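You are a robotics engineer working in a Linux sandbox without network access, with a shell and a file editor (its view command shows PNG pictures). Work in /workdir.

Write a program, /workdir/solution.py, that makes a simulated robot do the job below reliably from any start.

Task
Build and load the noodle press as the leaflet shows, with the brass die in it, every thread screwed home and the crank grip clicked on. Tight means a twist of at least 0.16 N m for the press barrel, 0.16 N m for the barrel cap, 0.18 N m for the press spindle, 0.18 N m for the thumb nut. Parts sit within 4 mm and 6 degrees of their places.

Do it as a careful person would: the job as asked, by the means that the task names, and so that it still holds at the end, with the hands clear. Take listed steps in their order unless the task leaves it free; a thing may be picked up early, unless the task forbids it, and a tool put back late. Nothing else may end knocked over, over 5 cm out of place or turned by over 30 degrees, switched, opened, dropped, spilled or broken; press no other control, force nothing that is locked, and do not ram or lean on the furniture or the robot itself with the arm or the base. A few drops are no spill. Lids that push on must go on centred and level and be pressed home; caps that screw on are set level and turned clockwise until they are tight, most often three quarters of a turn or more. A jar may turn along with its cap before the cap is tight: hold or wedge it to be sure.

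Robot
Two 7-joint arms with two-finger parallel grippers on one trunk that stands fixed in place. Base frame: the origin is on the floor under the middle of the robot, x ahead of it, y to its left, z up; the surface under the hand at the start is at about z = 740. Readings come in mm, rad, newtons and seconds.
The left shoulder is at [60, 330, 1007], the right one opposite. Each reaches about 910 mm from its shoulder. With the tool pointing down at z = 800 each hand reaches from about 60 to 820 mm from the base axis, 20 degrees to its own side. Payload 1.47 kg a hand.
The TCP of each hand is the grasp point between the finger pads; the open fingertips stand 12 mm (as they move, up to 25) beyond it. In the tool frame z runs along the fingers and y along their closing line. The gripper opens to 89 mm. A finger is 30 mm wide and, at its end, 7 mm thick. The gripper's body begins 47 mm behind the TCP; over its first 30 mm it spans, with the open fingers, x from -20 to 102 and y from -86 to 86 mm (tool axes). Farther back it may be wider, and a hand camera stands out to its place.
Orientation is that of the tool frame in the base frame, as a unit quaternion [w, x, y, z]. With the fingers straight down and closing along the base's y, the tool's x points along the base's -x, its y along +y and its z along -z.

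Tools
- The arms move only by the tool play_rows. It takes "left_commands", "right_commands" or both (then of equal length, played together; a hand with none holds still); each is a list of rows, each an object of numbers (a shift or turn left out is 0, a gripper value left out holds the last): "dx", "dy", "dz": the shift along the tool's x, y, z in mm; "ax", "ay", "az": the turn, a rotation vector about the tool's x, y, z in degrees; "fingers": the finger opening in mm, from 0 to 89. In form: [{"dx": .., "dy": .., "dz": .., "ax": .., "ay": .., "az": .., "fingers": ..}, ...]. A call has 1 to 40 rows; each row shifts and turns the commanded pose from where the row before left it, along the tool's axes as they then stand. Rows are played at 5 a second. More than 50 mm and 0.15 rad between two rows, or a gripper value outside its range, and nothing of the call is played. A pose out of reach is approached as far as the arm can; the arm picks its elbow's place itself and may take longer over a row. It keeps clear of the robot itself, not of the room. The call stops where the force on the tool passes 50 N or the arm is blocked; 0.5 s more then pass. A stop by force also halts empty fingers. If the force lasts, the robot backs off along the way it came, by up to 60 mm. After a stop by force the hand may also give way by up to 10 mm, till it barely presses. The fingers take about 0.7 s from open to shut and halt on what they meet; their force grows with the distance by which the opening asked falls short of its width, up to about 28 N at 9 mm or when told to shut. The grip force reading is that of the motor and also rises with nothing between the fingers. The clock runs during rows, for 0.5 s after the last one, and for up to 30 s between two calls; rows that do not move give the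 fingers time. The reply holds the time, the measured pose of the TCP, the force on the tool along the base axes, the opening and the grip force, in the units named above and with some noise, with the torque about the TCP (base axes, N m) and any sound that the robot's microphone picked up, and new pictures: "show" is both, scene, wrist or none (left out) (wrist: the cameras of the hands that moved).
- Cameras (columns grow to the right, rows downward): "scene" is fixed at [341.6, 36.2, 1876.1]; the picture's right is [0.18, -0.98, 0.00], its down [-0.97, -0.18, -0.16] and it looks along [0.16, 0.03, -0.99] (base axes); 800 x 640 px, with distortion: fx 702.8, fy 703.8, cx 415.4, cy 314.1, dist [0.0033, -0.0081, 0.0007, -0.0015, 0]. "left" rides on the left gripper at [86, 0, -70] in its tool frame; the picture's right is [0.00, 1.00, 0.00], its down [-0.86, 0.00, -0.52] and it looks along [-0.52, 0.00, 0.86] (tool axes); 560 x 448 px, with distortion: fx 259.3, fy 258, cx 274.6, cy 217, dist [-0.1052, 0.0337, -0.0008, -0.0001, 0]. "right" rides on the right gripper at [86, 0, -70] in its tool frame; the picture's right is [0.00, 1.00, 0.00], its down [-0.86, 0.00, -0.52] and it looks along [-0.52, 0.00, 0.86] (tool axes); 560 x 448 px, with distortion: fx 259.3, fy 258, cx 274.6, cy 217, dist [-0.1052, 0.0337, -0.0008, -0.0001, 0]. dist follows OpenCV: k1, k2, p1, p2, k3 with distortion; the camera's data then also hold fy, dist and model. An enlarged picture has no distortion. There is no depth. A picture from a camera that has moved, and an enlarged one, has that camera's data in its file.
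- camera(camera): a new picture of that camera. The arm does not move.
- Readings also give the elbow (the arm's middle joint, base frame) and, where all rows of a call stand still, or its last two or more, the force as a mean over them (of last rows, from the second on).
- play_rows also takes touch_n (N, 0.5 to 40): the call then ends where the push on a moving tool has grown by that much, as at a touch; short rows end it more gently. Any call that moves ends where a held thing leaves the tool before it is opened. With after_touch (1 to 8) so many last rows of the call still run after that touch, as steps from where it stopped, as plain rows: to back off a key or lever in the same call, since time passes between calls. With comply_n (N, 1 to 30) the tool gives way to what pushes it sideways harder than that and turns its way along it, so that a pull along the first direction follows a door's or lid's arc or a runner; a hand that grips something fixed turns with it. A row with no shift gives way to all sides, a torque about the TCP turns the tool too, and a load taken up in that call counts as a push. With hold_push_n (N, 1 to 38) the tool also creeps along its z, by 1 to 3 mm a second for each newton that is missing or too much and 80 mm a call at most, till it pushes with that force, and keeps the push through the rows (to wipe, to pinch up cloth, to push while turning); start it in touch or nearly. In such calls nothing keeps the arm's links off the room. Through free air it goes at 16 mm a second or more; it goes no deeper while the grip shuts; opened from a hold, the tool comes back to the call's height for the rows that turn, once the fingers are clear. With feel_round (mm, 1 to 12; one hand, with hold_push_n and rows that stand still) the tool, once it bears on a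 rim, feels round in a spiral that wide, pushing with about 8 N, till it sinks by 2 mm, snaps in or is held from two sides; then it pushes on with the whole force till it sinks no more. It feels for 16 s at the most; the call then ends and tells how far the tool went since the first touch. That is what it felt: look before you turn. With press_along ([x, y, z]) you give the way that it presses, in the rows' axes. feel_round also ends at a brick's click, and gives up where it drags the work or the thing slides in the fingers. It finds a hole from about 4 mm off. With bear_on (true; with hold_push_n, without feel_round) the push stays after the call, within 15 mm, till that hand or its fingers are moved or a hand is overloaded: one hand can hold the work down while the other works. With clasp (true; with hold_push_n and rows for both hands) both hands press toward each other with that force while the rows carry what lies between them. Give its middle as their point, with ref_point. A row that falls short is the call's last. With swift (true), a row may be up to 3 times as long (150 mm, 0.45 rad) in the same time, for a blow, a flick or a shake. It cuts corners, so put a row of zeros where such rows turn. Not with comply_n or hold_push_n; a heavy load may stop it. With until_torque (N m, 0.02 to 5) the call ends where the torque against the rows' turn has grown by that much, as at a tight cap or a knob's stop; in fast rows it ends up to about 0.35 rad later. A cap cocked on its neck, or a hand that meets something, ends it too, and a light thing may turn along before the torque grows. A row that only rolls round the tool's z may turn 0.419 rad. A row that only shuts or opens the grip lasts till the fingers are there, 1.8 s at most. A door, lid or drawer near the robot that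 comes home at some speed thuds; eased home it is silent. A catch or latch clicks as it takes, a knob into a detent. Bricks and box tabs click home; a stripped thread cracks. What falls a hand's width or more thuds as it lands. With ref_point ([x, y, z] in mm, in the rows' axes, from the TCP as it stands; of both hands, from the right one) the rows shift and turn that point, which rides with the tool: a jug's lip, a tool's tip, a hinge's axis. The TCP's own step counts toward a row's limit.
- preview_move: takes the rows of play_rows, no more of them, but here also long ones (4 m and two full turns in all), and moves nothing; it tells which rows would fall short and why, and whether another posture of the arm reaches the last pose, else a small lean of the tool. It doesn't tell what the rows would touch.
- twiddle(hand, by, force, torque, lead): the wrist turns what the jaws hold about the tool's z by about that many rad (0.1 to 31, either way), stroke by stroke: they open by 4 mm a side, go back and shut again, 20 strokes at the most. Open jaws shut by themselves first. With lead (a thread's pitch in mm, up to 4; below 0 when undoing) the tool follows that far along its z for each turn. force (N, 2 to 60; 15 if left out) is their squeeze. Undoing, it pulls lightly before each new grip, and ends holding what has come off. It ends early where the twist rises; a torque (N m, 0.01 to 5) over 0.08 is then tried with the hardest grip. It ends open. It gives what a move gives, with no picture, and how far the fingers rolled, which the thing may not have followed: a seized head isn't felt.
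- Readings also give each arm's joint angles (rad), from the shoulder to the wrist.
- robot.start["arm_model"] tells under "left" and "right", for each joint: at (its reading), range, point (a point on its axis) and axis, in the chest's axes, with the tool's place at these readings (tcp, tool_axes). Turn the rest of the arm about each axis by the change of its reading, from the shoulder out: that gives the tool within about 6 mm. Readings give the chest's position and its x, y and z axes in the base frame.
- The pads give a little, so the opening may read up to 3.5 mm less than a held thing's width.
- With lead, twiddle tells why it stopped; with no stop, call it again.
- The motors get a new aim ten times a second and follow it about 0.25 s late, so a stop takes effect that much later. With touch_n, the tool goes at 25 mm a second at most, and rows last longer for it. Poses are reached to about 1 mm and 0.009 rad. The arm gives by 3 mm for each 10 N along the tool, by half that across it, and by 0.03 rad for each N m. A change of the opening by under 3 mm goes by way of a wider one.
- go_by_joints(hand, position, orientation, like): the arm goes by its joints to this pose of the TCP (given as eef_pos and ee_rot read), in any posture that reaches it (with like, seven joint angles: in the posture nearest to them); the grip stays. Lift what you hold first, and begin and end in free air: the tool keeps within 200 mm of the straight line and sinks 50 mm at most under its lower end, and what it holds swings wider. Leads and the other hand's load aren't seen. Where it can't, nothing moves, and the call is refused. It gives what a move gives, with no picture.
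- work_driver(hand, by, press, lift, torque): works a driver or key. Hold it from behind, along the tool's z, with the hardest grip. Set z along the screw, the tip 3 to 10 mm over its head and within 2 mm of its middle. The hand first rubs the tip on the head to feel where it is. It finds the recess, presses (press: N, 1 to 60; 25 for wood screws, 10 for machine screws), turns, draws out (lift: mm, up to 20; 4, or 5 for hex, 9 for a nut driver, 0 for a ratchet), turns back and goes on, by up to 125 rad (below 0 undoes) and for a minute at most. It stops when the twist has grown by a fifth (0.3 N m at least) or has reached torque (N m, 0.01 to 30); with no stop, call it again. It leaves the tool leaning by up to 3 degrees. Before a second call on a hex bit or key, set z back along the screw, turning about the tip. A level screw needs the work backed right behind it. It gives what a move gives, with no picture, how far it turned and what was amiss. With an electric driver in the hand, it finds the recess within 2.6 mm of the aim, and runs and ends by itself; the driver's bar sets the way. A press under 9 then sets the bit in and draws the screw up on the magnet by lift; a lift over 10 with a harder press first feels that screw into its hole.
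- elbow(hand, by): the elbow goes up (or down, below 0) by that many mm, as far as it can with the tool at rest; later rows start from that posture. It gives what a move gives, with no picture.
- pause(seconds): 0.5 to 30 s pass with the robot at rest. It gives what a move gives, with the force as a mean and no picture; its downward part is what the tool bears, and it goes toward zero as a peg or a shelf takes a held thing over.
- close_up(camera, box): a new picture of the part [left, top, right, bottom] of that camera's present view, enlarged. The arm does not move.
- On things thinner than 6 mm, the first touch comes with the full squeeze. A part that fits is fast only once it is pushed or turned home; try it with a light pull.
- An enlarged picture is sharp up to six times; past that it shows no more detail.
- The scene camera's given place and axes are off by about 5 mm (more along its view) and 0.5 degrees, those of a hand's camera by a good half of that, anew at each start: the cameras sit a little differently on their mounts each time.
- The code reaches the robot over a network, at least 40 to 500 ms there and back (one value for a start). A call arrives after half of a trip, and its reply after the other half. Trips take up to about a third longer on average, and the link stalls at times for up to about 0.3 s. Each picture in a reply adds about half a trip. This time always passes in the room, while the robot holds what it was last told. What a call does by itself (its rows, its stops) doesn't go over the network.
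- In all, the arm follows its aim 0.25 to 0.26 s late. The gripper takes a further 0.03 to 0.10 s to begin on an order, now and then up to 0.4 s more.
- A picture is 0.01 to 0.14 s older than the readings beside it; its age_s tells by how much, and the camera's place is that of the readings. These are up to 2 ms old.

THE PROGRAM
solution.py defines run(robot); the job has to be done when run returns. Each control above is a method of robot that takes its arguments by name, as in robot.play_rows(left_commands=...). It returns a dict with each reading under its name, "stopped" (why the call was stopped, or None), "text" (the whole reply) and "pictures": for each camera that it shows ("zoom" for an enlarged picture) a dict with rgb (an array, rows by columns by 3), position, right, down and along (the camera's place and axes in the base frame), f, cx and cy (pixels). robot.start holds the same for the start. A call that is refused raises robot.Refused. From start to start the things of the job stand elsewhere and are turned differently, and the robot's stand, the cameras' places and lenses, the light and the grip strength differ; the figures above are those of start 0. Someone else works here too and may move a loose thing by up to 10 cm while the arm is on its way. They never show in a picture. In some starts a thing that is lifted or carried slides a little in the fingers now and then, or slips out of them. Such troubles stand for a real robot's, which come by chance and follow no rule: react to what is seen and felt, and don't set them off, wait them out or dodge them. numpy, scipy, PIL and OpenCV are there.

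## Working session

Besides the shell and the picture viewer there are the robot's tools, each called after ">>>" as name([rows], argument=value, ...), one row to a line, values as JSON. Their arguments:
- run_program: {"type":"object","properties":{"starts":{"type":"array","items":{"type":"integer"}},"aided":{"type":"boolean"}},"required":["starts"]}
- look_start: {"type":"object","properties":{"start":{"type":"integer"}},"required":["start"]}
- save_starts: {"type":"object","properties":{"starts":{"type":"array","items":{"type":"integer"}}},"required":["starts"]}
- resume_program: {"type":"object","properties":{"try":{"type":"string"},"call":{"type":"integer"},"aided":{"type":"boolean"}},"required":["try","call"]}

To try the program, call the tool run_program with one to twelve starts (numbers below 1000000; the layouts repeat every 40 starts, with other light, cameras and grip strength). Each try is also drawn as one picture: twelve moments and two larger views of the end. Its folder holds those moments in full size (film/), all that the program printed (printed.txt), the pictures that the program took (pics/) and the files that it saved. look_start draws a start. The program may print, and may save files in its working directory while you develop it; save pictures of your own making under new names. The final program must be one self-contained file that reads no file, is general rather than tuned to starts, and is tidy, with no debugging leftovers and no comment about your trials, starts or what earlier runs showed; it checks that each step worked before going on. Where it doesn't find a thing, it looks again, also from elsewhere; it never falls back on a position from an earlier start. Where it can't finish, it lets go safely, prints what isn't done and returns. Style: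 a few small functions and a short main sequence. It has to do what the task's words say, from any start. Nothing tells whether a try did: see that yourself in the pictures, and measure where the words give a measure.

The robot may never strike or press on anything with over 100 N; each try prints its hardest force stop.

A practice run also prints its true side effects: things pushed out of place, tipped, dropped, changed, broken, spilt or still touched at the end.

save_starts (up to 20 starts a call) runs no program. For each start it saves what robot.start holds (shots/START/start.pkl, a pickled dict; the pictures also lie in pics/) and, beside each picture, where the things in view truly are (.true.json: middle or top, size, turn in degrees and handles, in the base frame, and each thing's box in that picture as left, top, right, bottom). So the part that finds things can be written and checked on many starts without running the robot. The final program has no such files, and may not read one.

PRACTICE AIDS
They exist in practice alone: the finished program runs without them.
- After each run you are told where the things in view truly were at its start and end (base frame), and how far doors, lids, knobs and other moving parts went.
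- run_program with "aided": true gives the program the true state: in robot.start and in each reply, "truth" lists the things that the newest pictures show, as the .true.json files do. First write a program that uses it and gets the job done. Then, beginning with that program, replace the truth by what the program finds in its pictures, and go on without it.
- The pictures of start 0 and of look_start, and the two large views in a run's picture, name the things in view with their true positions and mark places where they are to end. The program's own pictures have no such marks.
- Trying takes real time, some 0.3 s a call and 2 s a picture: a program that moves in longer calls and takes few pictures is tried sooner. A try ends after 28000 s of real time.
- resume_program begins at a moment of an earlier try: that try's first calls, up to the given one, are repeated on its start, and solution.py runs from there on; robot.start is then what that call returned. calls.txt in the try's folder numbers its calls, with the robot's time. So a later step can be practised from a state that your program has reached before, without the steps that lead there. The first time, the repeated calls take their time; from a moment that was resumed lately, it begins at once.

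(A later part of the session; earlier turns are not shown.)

```bash
cd /workdir; cat src/h_work.py
```

```text
# ---------------------------------------------------------------- handling parts

def measure(bench, arm, shape, pose, spans, pivot=None):
    """Fits a shape to a close-up of where it is thought to be; None if it isn't seen there."""
    points = apply(pose, points_of(shape))
    above = [piece for piece in bench.shape(["stand"]) if piece[1][:, 2].min() > points[:, 2].max() + 20]
    quality, found = refine([arm.view(points, above)], shape, pose, spans, pivot)
    return found if quality > 0.28 else None


def reach_down(arm, stance, hold):
    """Lowers the open fingers round a part, in the plane of their pads."""
    closing = tools(stance)[:3, 1]
    way = UP - closing[2] * closing
    way = np.append(way / way[2], (0, 0, 0))
    arm.settle(stance + min(arm.stance[2] - stance[2], 80) * way, tolerance=0.8)
    if arm.move(stance + 2 * way, step=4, touch_n=5):
        raise Trouble(f"the fingers met something beside the {hold.name}")
    arm.settle(stance, (0, 0, fingertip(hold.width)))


def grasp(arm, hold):
    arm.fingers(0)
    if abs(arm.opening - hold.width) > 4:
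        arm.fingers(hold.width + SLACK)
        raise Trouble(f"the fingers missed the {hold.name}")


def take(bench, name, spot=None):
    """Picks a part up in a way that suits its place, or that spot on the table; returns the arm."""
    bench.busy, bench.turned = name, 0.0
    for first_look in (True, False):
        choice = choose(bench, name, spot)
        if choice is None:
            raise Trouble(f"the {name} is out of the hands' reach")
        pick, hold = choice
        arm = pick.arm
        arm.fingers(hold.width + SLACK)
        bench.travel(arm, pick.hover)
        if first_look:
            arm.play([{}])
            bench.update(arm.view())
    arm.settle(pick.hover, tolerance=1)
    known = bench.poses[name]
    pose = measure(bench, arm, SHAPES[name], known, (10, 10, 0, 0, 0, 8 * (name == CRANK or slant(known) > 30)))
    if pose is None:
        raise Trouble(f"the {name} is not where it was")
    stance = arm.unwound(stance_of(pose @ np.linalg.inv(known) @ tools(pick.stance)))
    reach_down(arm, stance, hold)
    grasp(arm, hold)
    miss = list(row(arm.tool, tools(stance)).values()) * np.array([1, 0, 1, 0, 1, 0])
    arm.load = Hold(name, twist(miss) @ hold.pose, hold.width)
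    del bench.poses[name]
    bench.racked.discard(name)
    arm.move(raised(stance, 10), step=4)
    arm.move(raised(stance, pick.hover[2] - stance[2]), step=20)
    return arm


def check_load(bench, arm):
    """Looks whether the part has slid down in the fingers, and if so takes that into account."""
    known = arm.tool @ arm.load.pose
    pose = measure(bench, arm, SHAPES[arm.load.name], frame(-3 * UP) @ known, (0, 0, 6, 0, 0, 0))
    if pose is not None and pose[2, 3] < known[2, 3] - 2.5:
        arm.load.pose = np.linalg.inv(arm.tool) @ pose


def lower(arm, depth):
    """Lowers the load slowly, by this much or until it bears on something."""
    return arm.move(raised(arm.stance, -depth), step=1, touch_n=4)


def insert(arm, pose, rim):
    """Lowers the load to a pose in a place whose mouth is `rim` above that; tells whether it got there."""
    foot = arm.load.pose[:3, 3]
    arm.settle(raised(arm.unwound(arm.load.stance(pose)), rim + 3), foot)
    lower(arm, rim + 4.5)
    if apply(arm.tool, foot)[2] - pose[2, 3] > 2.5:
        arm.play([{}] * 3, hold_push_n=8, feel_round=4, press_along=(-arm.tool[2, :3]).tolist())
        lower(arm, max(apply(arm.tool, foot)[2] - pose[2, 3] + 1.5, 0))
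    return apply(arm.tool, foot)[2] - pose[2, 3] < max(2.5, rim / 4)


def let_go(bench, arm):
    hold, arm.load = arm.load, None
    bench.poses[hold.name] = tidied(hold.name, arm.tool @ hold.pose)
    arm.fingers(hold.width + SLACK - 2)


def withdraw(bench, arm, name):
    """Lifts the open fingers clear of a part."""
    arm.move(raised(arm.stance, 10), step=5)
    arm.rise(points_of(bench.shape([name]))[:, 2].max() + 20 + fingertip(arm.opening))


def carry(bench, arm, spot=None):
    """Carries the load over its place, or over a spot on the table; returns the approach."""
    place = place_approach(bench, arm, bench.relief(), arm.load, spot)
    if place is None:
        raise Trouble(f"the {arm.load.name} can't be put down as it is held")
    bench.travel(arm, place.hover)
    arm.settle(place.hover, tolerance=1)
    return place


def set_down(bench, arm, spot):
    """Sets the load down on the table; one that doesn't stand at once is looked at again."""
    name, place = arm.load.name, carry(bench, arm, spot)
    arm.move(raised(place.stance, 12), step=10)
    lower(arm, 18)
    let_go(bench, arm)
    withdraw(bench, arm, name)
    bench.poses[name] = resting(SHAPES[name], bench.poses[name], (*spot[:2], TABLE))
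    if slant(bench.poses[name]) > 1 or abs(place.stance[4]) > 40:
        look_for(bench, name)


def set_aside(bench, name):
    spot = next((spot for spot in spare_spots(bench, name) if choose(bench, name, spot)), None)
    if spot is None:
        bench.busy = name
        raise Trouble(f"the {name} can't be set aside")
    set_down(bench, take(bench, name, spot), spot)


def make_room(bench, name):
    """Sets aside what hinders the fitting of a part; a part that has fallen over is stood up."""
    for _ in range(3):
        hindrances = [] if name in bench.fitted else in_the_way(bench, name)
        if not hindrances:
            return
        for other in hindrances:
            set_aside(bench, other)


def put(bench, arm):
    """Brings the load into its place and lets it go there."""
    name, step = arm.load.name, STEPS[arm.load.name]
    place = carry(bench, arm)
    pose = tools(raised(place.stance, -2)) @ arm.load.pose
    if name == GRIP:
        find_crank(bench, arm, 8, SHAPES[CRANK][-5:])
        pose[:2, 3] = seat(bench, arm, name, 0)[:2, 3]
    for _ in range(3):
        check_load(bench, arm)
        if slide_in(arm, pose) if name == BOWL else insert(arm, pose, step.rim - step.rest):
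            break
        arm.settle(place.hover, tolerance=1)
    else:
        raise Trouble(f"the {name} does not go in")
    let_go(bench, arm)
    bench.fitted.append(name)
    if name == BOWL:
        arm.move(arm.unwound(stance_of(arm.tool @ frame((0, 0, -45)))), step=5)
    elif abs(place.stance[4]) > 3 or not (step.lead or name == GRIP):
        withdraw(bench, arm, name)


def slide_in(arm, entry):
    """Sets the bowl down under the bridge, as far in as the hand goes; tells whether it got there."""
    foot = arm.load.pose[:3, 3]
    outside = arm.unwound(arm.load.stance(frame(2 * UP) @ entry))
    inside = outside + (*80 * arm.stand[:3, 0], 0, 0, 0)
    arm.settle(outside, foot)
    if arm.move(inside, step=4, touch_n=4):
        arm.move(outside, step=10)
        return False
    arm.settle(raised(inside, -8), foot)
    lower(arm, 14)
    return True


# ---------------------------------------------------------------- making parts fast

def push_bowl(bench):
    """Pushes the bowl with the shut fingers until it meets the stop pins."""
    tip, relief = (0, 0, fingertip(0)), bench.relief()
    ways = [approach(arm, relief, holding(tip, apply(arm.stand, (-105, 0, 26)), (90 * side, 0, -30 * side)), [0], 60)
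            for arm in bench.arms for side in (-1, 1)]
    if not any(ways):
        raise Trouble("there is no room to push the bowl")
    way = min(filter(None, ways), key=lambda way: way.cost + 0.05 * length(way.hover - way.arm.stance))
    arm = way.arm
    arm.fingers(0)
    bench.travel(arm, way.hover)
    arm.settle(way.stance)
    met = arm.move(way.stance + (*55 * arm.stand[:3, 0], 0, 0, 0), step=1.2, touch_n=2.5)
    reached = apply(np.linalg.inv(arm.stand) @ arm.tool, tip)[0]
    arm.move(way.stance, way.hover, step=15)
    if not met or reached < -62:
        raise Trouble("the bowl did not come up against the pins")


def grasp_fitted(bench, name):
    """Shuts an upright hand on a part that sits on the press; returns the arm."""
    hold, pose = holds(name)[0], bench.poses[name]
    arm = next((arm for arm in bench.arms if length((arm.tool @ hold.pose - pose)[:3, 3]) < 8), None)
    if arm is None:
        relief, height = bench.relief(name), pose[2, 3] - BOARD
        options = [best_approach(arm, relief, hold, alike(name, seat(bench, arm, name, height))) for arm in bench.arms]
        if not any(options):
            raise Trouble(f"the {name} is out of the hands' reach")
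        way = min(filter(None, options), key=cost)
        arm = way.arm
        arm.fingers(hold.width + SLACK)
        bench.travel(arm, way.hover)
        reach_down(arm, way.stance, hold)
    grasp(arm, hold)
    return arm


def turn(bench, arm, step, angle):
    """Turns the part in the fingers by up to this many rad; tells whether it is tight."""
    while abs(angle) > 0.5:
        reply = bench.robot.twiddle(hand=arm.side, by=float(np.clip(angle, -30, 30)), force=20, torque=step.torque,
                                    lead=float(np.copysign(step.lead, angle)))
        arm.note(reply, anew=True)
        rolled = np.copysign(float(re.search(r"fingers rolled: (\S+)", reply["text"])[1]), angle)
        bench.turned, angle = bench.turned + rolled, angle - rolled
        if reply["stopped"] or abs(rolled) < 0.5:
            return "torque asked" in (reply["stopped"] or "")
    return False


def screw(bench, name):
    """Turns a part until it is tight; one that binds early is undone again."""
    step, arm = STEPS[name], grasp_fitted(bench, name)
    needed = 2 * np.pi * (step.rest - step.seat) / step.lead
    tight = turn(bench, arm, step, 1.5 * needed + 6)
    if tight and bench.turned < 0.5 * needed:
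        turn(bench, arm, step, -bench.turned - 1)
        arm.fingers(step.width + SLACK)
        tight = False
    withdraw(bench, arm, name)
    if not tight:
        raise Trouble(f"the {name} did not get tight")


def click(bench):
    """Presses the grip home and tries it with a light pull."""
    arm = grasp_fitted(bench, GRIP)
    arm.play([{}] * 8, hold_push_n=12)
    home = arm.stance
    fast = arm.move(raised(home, 8), step=1, touch_n=7)
    arm.move(home, step=2)
    arm.fingers(STEPS[GRIP].width + SLACK)
    withdraw(bench, arm, GRIP)
    if not fast:
        raise Trouble("the grip did not click on")


def find_crank(bench, arm, span, shape=SHAPES[CRANK]):
    """Measures which way the fitted crank points."""
    found = measure(bench, arm, shape, bench.poses[CRANK], (1, 1, 0, 0, 0, span))
    if found is not None:
        bench.poses[CRANK] = found


def is_home(bench, name):
    """Looks straight down on a part's place and tells whether the part sits there."""
    shape = SHAPES[name]
    arm = min(bench.arms, key=lambda arm: length(arm.tool[:3, 3] - arm.stand[:3, 3]))
    pose = seat(bench, arm, name, STEPS[name].seat)
    bench.face(arm, apply(pose, 2 * middle(shape)[2] * UP), (86, 0, 100), 0)
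    bench.poses[name] = pose
    if name == DOUGH:       # in the barrel's shade it has no colour, but it hides the brass die
        shape, die = [("shade", points) for _, points in shape], apply(pose, ring(10, 0))
        _, green, blue = arm.view(die).colour_at(die)
        if blue < 0.3 * green:
            return False
    found = measure(bench, arm, shape, pose, (5, 5, 0, 0, 0, 6 * (name == CRANK)))
    if name == NUT:
        find_crank(bench, arm, 30)
    return found is not None and length((found - pose)[:2, 3]) < (6 if name == DOUGH else 3.5)


def fit(bench, name):
    """Brings a part into its place, makes it fast and checks it."""
    make_room(bench, name)
    if name not in bench.fitted:
        put(bench, take(bench, name))
    bench.busy = name
    if name == BOWL:
        push_bowl(bench)
    elif name == GRIP:
        click(bench)
    elif STEPS[name].lead:
        screw(bench, name)
    if not is_home(bench, name):
        raise Trouble(f"the {name} does not sit right")


# ---------------------------------------------------------------- when things go wrong

def look_for(bench, name):
    """Finds a part anew; if it is due and lies in its place, it counts as put there."""
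    step, arm = STEPS[name], bench.arms[0]
    bench.fitted = [other for other in bench.fitted if other != name]
    bench.racked.discard(name)
    due = list(STEPS).index(name) == len(bench.fitted)
    if due and name in (DOUGH, PISTON) and is_home(bench, name):
        return bench.fitted.append(name)
    bench.poses.pop(name, None)
    home = [seat(bench, arm, name, step.seat)] if due else []
    bench.poses[name] = pose = bench.find(name, home)
    if due and name != CRANK and slant(pose) < 5:
        x, y, z = (pose - home[0])[:3, 3]
        near = -40 < x < 5 and abs(y) < 8 if name == BOWL else np.hypot(x, y) < 2.5
        if near and -2.5 < z < step.rest - step.seat + 2.5:
            bench.fitted.append(name)


def free_hands(bench):
    """Sets down what the hands hold."""
    for arm in bench.arms:
        if arm.load:
            relief = bench.relief()
            spots = [spot + height * UP for height in (0, 5, 12) for spot in spare_spots(bench, arm.load.name)]
            spot = next((spot for spot in spots if place_approach(bench, arm, relief, arm.load, spot)), None)
            if spot is None:
                raise Trouble(f"there is no room for the {arm.load.name}")
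            set_down(bench, arm, spot)


def recover(bench):
    """Frees the hands and finds out where things are now."""
    free_hands(bench)
    for arm in bench.arms:
        bench.park(arm)
        arm.unfold()
    if bench.busy not in bench.fitted:
        bench.poses.pop(bench.busy, None)
        bench.racked.discard(bench.busy)
    bench.survey(bench.standing())
    if bench.busy:
        look_for(bench, bench.busy)


def persist(bench, action, name, tries=6):
    """Does something with a part; after a mishap it looks again and has another go."""
    for left in reversed(range(tries)):
        try:
            if left < tries - 1:
                recover(bench)
            action(bench, name)
            bench.busy = None
            return
        except Trouble as trouble:
            if not left:
                raise
            print(f"Trying again, because {trouble}.")


def look_ahead(bench, name):
    """Makes room for all parts after this one: what stands behind the press is hard to reach once it is tall."""
    order = list(STEPS)
    for later in order[order.index(name) + 1:]:
        make_room(bench, later)


def job(bench):
    for arm in bench.arms:
        arm.unfold()
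    bench.survey([name for name in SHAPES if name not in IN_RACK])
    for arm in bench.arms:
        bench.calibrate(arm)
    for name in STEPS:
        if name == BARREL:
            persist(bench, look_ahead, name)
        persist(bench, fit, name)
    for arm in bench.arms:
        bench.park(arm)
```

```bash
cd /workdir; cat dev/shim.py dev/x2.py dev/drops.py dev/x3.py dev/x4.py dev/build.sh dev/pr.sh dev/logs.py dev/tplan.py
```

```text
# ================================================================ DEV SHIM
import pickle, time, traceback, builtins, random
np.set_printoptions(precision=1, suppress=True, linewidth=200)
TRACE = open('trace.txt', 'w')
def print(*a, **k): builtins.print(*a, file=TRACE, flush=True)
LIMIT = [2700]; LASTJ = {}; import os; print(os.getcwd())
LOG = []; JOINTS = []; TRUTH = {}; NOW = [0.0]; EVENTS = []; ARMS = []; ROBOT = []; T0 = time.time()
class Proxy:
    def __init__(self, robot):
        self._r = robot; self.start = robot.start; self.Refused = robot.Refused; self.n = 0
        self._truth(robot.start)
    def _truth(self, r):
        for t in r.get('truth', []) or []:
            TRUTH[t['name']] = t
    def __getattr__(self, name):
        f = getattr(self._r, name)
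        def call(**k):
            if time.time() - T0 > LIMIT[0] and not (name == 'camera' and k.get('camera') == 'scene'): raise RuntimeError('dev time limit')
            r = f(**k); self.n += 1
            self._truth(r); NOW[0] = r.get('time', NOW[0])
            if name not in ('camera', 'close_up'):
                extra = [l for l in r['text'].split('\n') if l and (not l.startswith(('left', 'right', 'time', 'chest', 'truth', 'stops so far')) or 'reach' in l)]
                for sd in ('left', 'right'):
                    if sd + '_joint angles' in r: JOINTS.append(list(r[sd + '_joint angles']) + [r[sd + '_elbow'][1]]); LASTJ[sd] = np.array(r[sd + '_joint angles'])
                if extra:
                    side = 'left' if 'left_commands' in k or k.get('hand') == 'left' else 'right'
                    txt = ' | '.join(e[:150] for e in extra).replace('the force on the tool changed by as much as was asked', 'TOUCH').replace('; the commanded pose is now the measured one', '')
                    print(f'   [{self.n} t{NOW[0]:.0f}]', name[:7], *[f'{a}={b}' for a, b in k.items() if a in ('touch_n', 'feel_round', 'by', 'hold_push_n')], r[side + '_eef_pos'], 'F', r[side + '_ft_force'], r[side + '_opening'], txt)
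            return r
        return call
_View_init = View.__init__
def _init(self, picture, *a, **k):
    _View_init(self, picture, *a, **k); self.index = len(LOG)
    LOG.append(dict(view=self, t=NOW[0], truth=dict(TRUTH), arms=[(a.side, a.tool.copy(), a.opening, a.load and (a.load.name, a.load.pose.copy())) for a in ARMS], by=[f.name for f in traceback.extract_stack()[-8:-1]],
                    poses={k: v.copy() for k, v in BENCH[0].poses.items()} if BENCH else {}))
View.__init__ = _init
BENCH = []
_Arm_init = Arm.__init__
def _ainit(self, *a):
    _Arm_init(self, *a); ARMS.append(self)
Arm.__init__ = _ainit
def dump(extra=None):
    out = []
    for l in LOG:
        v = l['view']
        out.append({**{k: x for k, x in l.items() if k != 'view'}, 'picture': v.picture, 'mount': np.linalg.inv(v.given) @ v.pose,
                    'screen': v.screen, 'table': v.table})
    pickle.dump(dict(views=out, extra=extra), open('log.pkl', 'wb'))
def tstr(name):
    t = TRUTH.get(name)
    return t and f"T{[int(x) for x in t['centre']]} yaw{t['yaw']:.0f} tilt{t['tilt']} z{[int(x) for x in t['foot_top_z']]}"
def name_of(shape): return next((n for n in SHAPES if SHAPES[n] is shape), DOUGH if shape[0][0] == 'shade' else CRANK)
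START = int(os.getcwd().split('start')[-1])
_refine = refine
def refine(views, shape, pose, spans, pivot=None):
    q, found = _refine(views, shape, pose, spans, pivot)
    by = [f.name for f in traceback.extract_stack()[:-1]]
    if 'calibrate' not in by and 'locate' not in by:
        name = name_of(shape)
        LOG[-1].update(name=name, shape=shape, pose=pose, spans=spans, pivot=pivot, found=found, q=q)
        pv = frame(pose[:3, 3]) if pivot is None else pivot
        ch = np.array(list(row(pv, found @ np.linalg.inv(pose) @ pv).values()))[np.flatnonzero(spans)]
        print(f' see#{len(LOG)-1} t{NOW[0]:.0f} {by[-2]} {name} q{q:.2f} mid{apply(found, middle(SHAPES[name]))} yaw{heading(found[:3, 0]):.0f} change{ch}', tstr(name))
    return q, found
_locate = locate
def locate(views, shape, starts):
    t = time.time(); q, found = _locate(views, shape, starts); name = name_of(shape)
    LOG[-1].update(locate=(name, [v.index for v in views], starts[0], q, found))
    print(f' locate#{len(LOG)-1} t{NOW[0]:.0f} {name} q{q:.2f} from{apply(starts[0], middle(shape)).round()} mid{apply(found, middle(shape))} slant{slant(found):.0f} ({time.time()-t:.0f}s)', tstr(name))
    return q, found
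def traced(f):
    def g(*a, **k):
        arm = next((x for x in a if isinstance(x, Arm)), None)
        print(f'{f.__name__} t{NOW[0]:.0f} r{time.time() - T0:.0f} #{ROBOT[0].n}', *[x for x in a if isinstance(x, str)], *((arm.side, arm.stance.round()) if arm else ()))
        r = f(*a, **k)
        if f.__name__ == 'insert': print('  inserted', r, apply(arm.tool, arm.load.pose[:3, 3]), 'aim', a[1][:3, 3], 'J', LASTJ[arm.side])
        if f.__name__ == 'take': print('  took', r.side, r.stance.round(), r.opening, 'J', LASTJ[r.side])
        return r
    return g
for _n in ('take', 'insert', 'screw', 'push_bowl', 'recover', 'click', 'set_down', 'look_for'):
    if _n in globals(): globals()[_n] = traced(globals()[_n])
_Trouble_init = Trouble.__init__
def _tinit(self, text):
    _Trouble_init(self, text); EVENTS.append(f't{NOW[0]:.0f} {text}'); print('!!', text)
Trouble.__init__ = _tinit
_calibrate = Bench.calibrate
def _cal(self, arm):
    _calibrate(self, arm); t = TRUTH.get('dough saucer')
    print('calibrated', arm.side, arm.stand[:3, 3], 'saucer says', t and np.add(t['centre'][:2], (25, 230)), 'offset', self.offset)
Bench.calibrate = _cal
ENDZ = {"slotted die": 762, "coarse die": 762, "catch bowl": 783, "fine die": 852, "press barrel": 898, "rice dough": 888, "press piston": 932, "barrel cap": 952.5, "press spindle": 1001, "press crank": 1047, "thumb nut": 1048, "crank grip": 1061}
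def verdict(bench):
    bad = []
    for n, z in ENDZ.items():
        t = TRUTH.get(n)
        if not t: continue
        want = apply(bench.poses['stand'], (0, STEPS[n].aside + {CRANK: -34, GRIP: -70}.get(n, 0), 0)); want[2] = z
        e = np.array(t['centre']) - want
        if length(e) > 3.5 or 4 < t['tilt'] < 176: bad.append(f"{n.split()[-1]}{e.round().astype(int)}t{t['tilt']}")
    return ('BAD ' + ' '.join(bad[:3]) + f' ({len(bad)})' if bad else 'GOOD') + f" crank yaw {TRUTH.get(CRANK, {}).get('yaw')}"
def drive(robot, main):
    robot = Proxy(robot); ROBOT.append(robot); bench = Bench(robot); BENCH.append(bench); end = 'ran'
    try: main(bench)
    except Exception as e:
        print(traceback.format_exc()); end = repr(e)[:80]
    robot.camera(camera='scene')
    print('JOINTS', np.min(JOINTS, 0), np.max(JOINTS, 0))
    line = f"{end} t{NOW[0]:.0f} r{time.time() - T0:.0f} events {len(EVENTS)} " + (verdict(bench) if 'stand' in bench.poses else '')
    print('END', line); builtins.print(line)
    dump(bench.poses)
def run(robot): drive(robot, job)
# deliberate drops, for testing the recovery only
DROP = dict(left=None, done=set(), chance=1.0)
_take = take
def take(bench, name, spot=None):
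    DROP['left'] = None
    arm = _take(bench, name, spot)
    if name not in DROP['done'] and spot is None:
        DROP['done'].add(name)
        if random.random() < DROP['chance']: DROP['left'] = random.randint(1, 16)
    return arm
_play = Arm.play
def _dplay(self, rows, **o):
    if self.load and DROP['left'] is not None and not o:
        if DROP['left'] <= len(rows):
            k = DROP['left'] - 1; DROP['left'] = None; hold = self.load
            rows = [dict(r) for r in rows[:k + 2]]; rows[k]['fingers'] = min(89, hold.width + 14); self.load = None
            _play(self, rows); self.note(self.robot.play_rows(**{self.side + '_commands': [{}]}), anew=True)
            print('DROP', hold.name, 'hand at', self.stance.round())
            raise Trouble(f"the {hold.name} slipped out of the fingers (test)")
        DROP['left'] -= len(rows)
    return _play(self, rows, **o)
Arm.play = _dplay
def run(robot):
    random.seed(str(robot.start['left_eef_pos'])); drive(robot, job)
# experiment: what happens to the spindle while the nut is screwed on; how the elbow behaves
def yaws(tag, arm=None):
    ROBOT[0].camera(camera='scene')
    if arm: ROBOT[0].camera(camera=arm.side)
    print(tag, f't{NOW[0]:.0f}', [(n[-5:], TRUTH[n]['yaw'], TRUTH[n]['tilt'], TRUTH[n]['centre'][2]) for n in (CAP, SPINDLE, CRANK, NUT) if n in TRUTH])
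def curve(arm, sign, count, stepdeg=1.0, limit=0.3):
    out = []
    for i in range(count):
        r = ROBOT[0].play_rows(**{arm.side + '_commands': [{'az': sign * stepdeg}, {}, {}]}); arm.note(r)
        out.append((round(heading(arm.tool[:3, 0]), 1), r[arm.side + '_ft_torque'][2]))
        if abs(out[-1][1]) > limit: break
    arm.note(r, anew=True)
    print('curve', sign, ' '.join(f'{a}:{b}' for a, b in out))
def main(bench):
    for arm in bench.arms: arm.unfold()
    bench.survey([name for name in SHAPES if name not in IN_RACK])
    for arm in bench.arms: bench.calibrate(arm)
    global STEPS
    for n in ('slotted die', 'coarse die', BOWL, DOUGH, PISTON): STEPS.pop(n)
    for name in ('fine die', BARREL, CAP, SPINDLE): persist(bench, fit, name)
    yaws('spindle tight')
    arm = grasp_fitted(bench, SPINDLE); yaws('gripped', arm)
    if START % 2:
        curve(arm, 1, 25); yaws('turned on', arm)
    else:
        curve(arm, -1, 14); yaws('turned back', arm); curve(arm, 1, 40, limit=0.27); yaws('turned on', arm)
    arm.fingers(38); yaws('open', arm); withdraw(bench, arm, SPINDLE)
    persist(bench, fit, CRANK); yaws('crank on')
    put(bench, take(bench, NUT)); yaws('nut on')
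    arm = grasp_fitted(bench, NUT)
    for i in range(20):
        r = bench.robot.twiddle(hand=arm.side, by=5, force=20, torque=0.27, lead=1.25); arm.note(r, anew=True)
        yaws(f'tw{i}', arm)
        if r['stopped']: break
    arm.fingers(0); yaws('gripped', arm); curve(arm, 1, 25, limit=0.4); yaws('nut turned on', arm); arm.fingers(41); yaws('open', arm)
    withdraw(bench, arm, NUT)
    is_home(bench, NUT); yaws('end')
_travel = Bench.travel
def _trav(self, arm, goal):
    _travel(self, arm, goal); print('   travel', arm.side, arm.stance.round(), 'J', LASTJ[arm.side])
Bench.travel = _trav
_lift = Arm.lift_elbow
def _lft(self):
    a, t, tool = self.joints.copy(), NOW[0], self.tool.copy(); _lift(self)
    if NOW[0] > t: print('   elbow', self.side, np.radians(a), '->', LASTJ[self.side], f'{NOW[0]-t:.1f}s moved {length((tool-self.tool)[:3,3]):.1f}')
Arm.lift_elbow = _lft
def run(robot):
    LIMIT[0] = 1750
    drive(robot, main if START in (41, 46, 86, 81) else job)
#!/bin/bash
# build.sh [extra files]: concatenates src/*.py into dev/core.py and solution.py (+ extras)
cd /workdir; cat src/[a-z]_*.py > dev/core.py; cat dev/core.py "$@" > solution.py
#!/bin/bash
cut -c1-${2:-200} /workdir/runs/$1/trace.txt
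from core import *
import pickle,glob
from mont import mont
np.set_printoptions(precision=2,suppress=True,linewidth=200)
def load(tag):
    d=pickle.load(open(glob.glob(f'/workdir/runs/{tag}/log.pkl')[0],'rb'))
    for l in d['views']: l['v']=View(l['picture'],l['mount'],l['screen'],l['table'])
    return d['views'],d['extra']
def draw(v,shapes,z=1,im=None,col=(255,0,255)):
    if im is None:
        im=v.picture['rgb'].copy(); im[v.covered]//=2
        im=cv2.resize(im,None,fx=z,fy=z,interpolation=cv2.INTER_CUBIC)
    for sh in shapes:
        p,n,*_=v.edges(sh)
        for u in (v.pixels(p)+.5)*z-.5: cv2.circle(im,tuple(np.int32(u*16)),10,col,-1,cv2.LINE_AA,4)
    return im
"""offline planning test on the true layouts"""
import sys,time,pickle,re
from core import *
from data import *
np.set_printoptions(precision=0,suppress=True,linewidth=200)
class R: pass
def true_layout(s):
    L=layout(s); P={}
    extra=EXTRA.get(s,{})
    for n,t in L.items():
        c=t['centre']
        if n=='press crank': P[n]=frame((c[0],c[1],740),t['yaw'])@frame((-34,0,0))
        elif n=='dough saucer': P['saucer']=frame((c[0],c[1],740)); P['stand']=frame((c[0]+25,c[1]+230,760))
        elif n=='spindle rack': pass
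        else: P[n]=frame((c[0],c[1],t['foot_top_z'][0]))
    if 'stand' not in P: P['stand']=frame((*extra,760)); P['saucer']=frame((extra[0]-25,extra[1]-230,740))
    a,b=P['press spindle'][:3,3],P['crank grip'][:3,3]
    P['rack']=frame((a[0],a[1],740),heading(a-b))@frame((-44.6,0,0))
    return P
EXTRA={7:(515,0)}
def bench_of(s):
    d,o=shots(s); r=R(); r.start=d; b=Bench(r)
    if s==17:
        pl=Plan(View(o['scene'][0])); q=max(pl.search(SHAPES['stand'],rests('stand')),key=first)[1]; EXTRA[17]=(515 if q[0,3]<540 else 565,round(q[1,3]/50)*50)
    b.poses=true_layout(s)
    for c in o: b.tall&=Plan(View(o[c][0])).blocked(b.shape(b.poses))
    for a in b.arms: a.stance=a.parking.copy(); a.stand=b.poses['stand']
    return b
def do(b,n,spot,out):
    ch=choose(b,n,spot)
    if not ch: return False
    pick,hold=ch; arm=pick.arm
    w1=route(arm,b.relief(),pick.hover,hold.width+SLACK)
    del b.poses[n]; rel=b.relief(); place=place_approach(b,arm,rel,hold,spot)
    w2=route(arm,rel,place.hover,hold.width,hold.points(),pick.hover)
    b.poses[n]=tidied(n,tools(place.stance)@hold.pose) if spot is not None else seat(b,arm,n,STEPS[n].seat)
    w3=route(arm,b.relief(),arm.parking,hold.width+SLACK,start=place.hover); b.racked.discard(n)
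    out.append(f"{n.split()[-1][:4]} {arm.side[0]}{pick.stance[4]+.01:.0f}/{pick.cost:.0f}+{place.cost:.0f}"+('' if w1 else ' NOWAY1')+('' if w2 else ' NOWAY2')+('' if w3 else ' NOWAY3')+('' if spot is None else f' ->{spot[:2]} w{hold.width}'))
    if spot is None and STEPS[n].lead and not any(best_approach(a,b.relief(n),holds(n)[0],alike(n,seat(b,a,n,STEPS[n].rest))) for a in b.arms): out.append('**NOSCREW**')
    return True
def room(b,n,out):
    for o in in_the_way(b,n):
        if not any(do(b,o,sp,out) for sp in spare_spots(b,o)): out.append(f'**cannot stage {o}**')
if __name__=='__main__':
  for s in eval(sys.argv[1]):
    b=bench_of(s); t0=time.time(); out=[]
    for n,st in STEPS.items():
        if n=='press barrel':
            for m in list(STEPS)[5:]: room(b,m,out)
        room(b,n,out)
        if not do(b,n,None,out):
            rel=b.relief(n); pk=[a.side[0] for a in b.arms if any(best_approach(a,rel,h,alike(n,b.poses[n])) for h in holds(n))]
            pl=[a.side[0] for a in b.arms if any(place_approach(b,a,rel,h) for h in holds(n))]
            out.append(f"**{n} FAIL at {b.poses[n][:2,3]} pick{pk} place{pl}**")
        b.poses[n]=seat(b,b.arms[0],n,st.seat); b.fitted.append(n); b.racked.discard(n)
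    print(s,b.poses['stand'][:2,3],round(time.time()-t0),'|'.join(out),flush=True)
```

```bash
cd /workdir; grep -h "twiddle" runs/027_start46/trace.txt | cut -c1-420; echo; grep -h "tw[0-9]\|nut on\|gripped\|turned\|open\|end" runs/028_start41/trace.txt | cut -c1-220 | head -40; tail -n 2 runs/028_start*/trace.txt | cut -c1-250
```

```text
   [241 t501] twiddle by=21.707963267948966 [515.0, -99.1, 944.8] F [-0.3, -0.4, 0.3] 67.6 fingers rolled: 8.936 | strokes: 5 | stopped: the twist at the wrist rose to the torque asked for
   [412 t885] twiddle by=21.707963267948966 [515.0, -99.9, 965.7] F [0.0, 0.1, 0.1] 77.2 fingers rolled: 12.549 | strokes: 7 | stopped: the twist at the wrist rose to the torque asked for
   [454 t1018] twiddle by=30.0 [514.6, -100.2, 1036.4] F [-0.6, 0.5, -0.9] 38.6 fingers rolled: 18.326 | strokes: 7
   [455 t1042] twiddle by=15.948333882308141 [513.3, -100.7, 1036.0] F [0.2, 0.1, 0.8] 38.8 fingers rolled: 1.518 | strokes: 3 | stopped: the twist at the wrist rose to the torque asked for
   [543 t1237] twiddle by=30.0 [515.1, -100.0, 1072.7] F [-0.1, -0.2, 0.3] 44.9 fingers rolled: 18.85 | strokes: 7
   [544 t1306] twiddle by=30.0 [515.0, -99.7, 1069.3] F [0.8, 0.0, 0.6] 44.9 fingers rolled: 19.024 | strokes: 7
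   [545 t1326] twiddle by=28.444578948924025 [515.2, -99.6, 1069.4] F [-0.1, 0.1, 0.0] 45.5 fingers rolled: 0.035 | strokes: 2 | stopped: the twist at the wrist rose to the torque asked for

gripped t573 [('l cap', -65.0, 0, 952.0), ('indle', -93.0, 0, 1001.0), ('crank', 87.0, 0, 759.0), ('b nut', 70.0, 0, 747.0)]
turned on t608 [('l cap', -69.0, 0, 952.0), ('indle', -98.0, 0, 1001.0), ('crank', 87.0, 0, 759.0), ('b nut', 70.0, 0, 747.0)]
open t611 [('l cap', -69.0, 0, 952.0), ('indle', -98.0, 0, 1001.0), ('crank', 87.0, 0, 759.0), ('b nut', 70.0, 0, 747.0)]
    put(bench, take(bench, NUT)); yaws('nut on')
==> runs/028_start3/trace.txt <==
JOINTS [  -3.    -1.2   -0.8    0.7   -1.1    0.6   -2.4 -493.6] [  1.3   1.2   3.    2.7   0.9   2.1   2.7 445.1]
END RuntimeError('dev time limit') t1142 r1867 events 0 BAD grip[ 122  -81 -270]t0 (1) crank yaw -88.0

==> runs/028_start4/trace.txt <==
JOINTS [  -3.1   -1.1   -0.9    0.7   -1.3    0.2   -2.7 -511.9] [  1.5   1.3   2.9   2.7   0.7   2.2   2.3 395.7]
END RuntimeError('dev time limit') t1103 r1760 events 1 BAD crank[-1 -3 -4]t10 nut[  66 -229 -301]t0 grip[ 176  -67 -270]t0 (3) crank yaw -92.0

==> runs/028_start41/trace.txt <==

JOINTS [  -0.8   -1.1   -0.9    0.9   -0.5    0.4   -2.5 -389.7] [  1.4   1.    1.    2.8   0.3   2.    2.7 428.8]

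==> runs/028_start46/trace.txt <==

JOINTS [  -1.    -1.2   -0.8    0.7   -0.5    0.4   -2.7 -447. ] [  1.1   1.2   1.    2.5   0.3   2.1   2.6 473.3]

==> runs/028_start5/trace.txt <==
JOINTS [  -1.3   -1.1   -0.5    1.    -1.2    0.4   -2.4 -434.7] [  1.1   1.1   1.3   2.5   0.3   2.1   2.7 423.4]
END RuntimeError('dev time limit') t1107 r1775 events 2 BAD crank[-1 -2 -4]t10 nut[ 280    2 -301]t0 grip[ 198  -85 -270]t0 (3) crank yaw -91.0

==> runs/028_start50/trace.txt <==
JOINTS [  -0.8   -1.1   -0.6    0.8   -1.1    0.1   -2.4 -421.8] [  1.1   1.2   1.    2.6   0.5   2.    2.7 428.3]
END RuntimeError('dev time limit') t1125 r1755 events 0 BAD crank[ 2 -2 -3]t8 nut[ 1 -1 18]t1 grip[ 126 -114 -270]t0 (3) crank yaw -89.0

==> runs/028_start52/trace.txt <==
JOINTS [  -0.8   -1.2   -0.9    0.8   -1.2    0.4   -2.5 -399.9] [  1.5   1.2   0.9   2.5   0.4   2.1   2.8 462.9]
END RuntimeError('dev time limit') t1108 r1827 events 0 BAD crank[-5  2  0]t0 grip[ 134  -61 -270]t0 (2) crank yaw -100.0

==> runs/028_start81/trace.txt <==
end t941 [('l cap', -76.0, 0, 952.0), ('indle', -95.0, 0, 1001.0), ('crank', -88.0, 0, 1047.0), ('b nut', 57.0, 0, 1048.0)]
JOINTS [  -1.    -1.1   -0.8    1.    -0.5    0.4   -2.4 -450.6] [  1.4   1.    1.    2.8   0.3   2.    2.7 412.7]
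```

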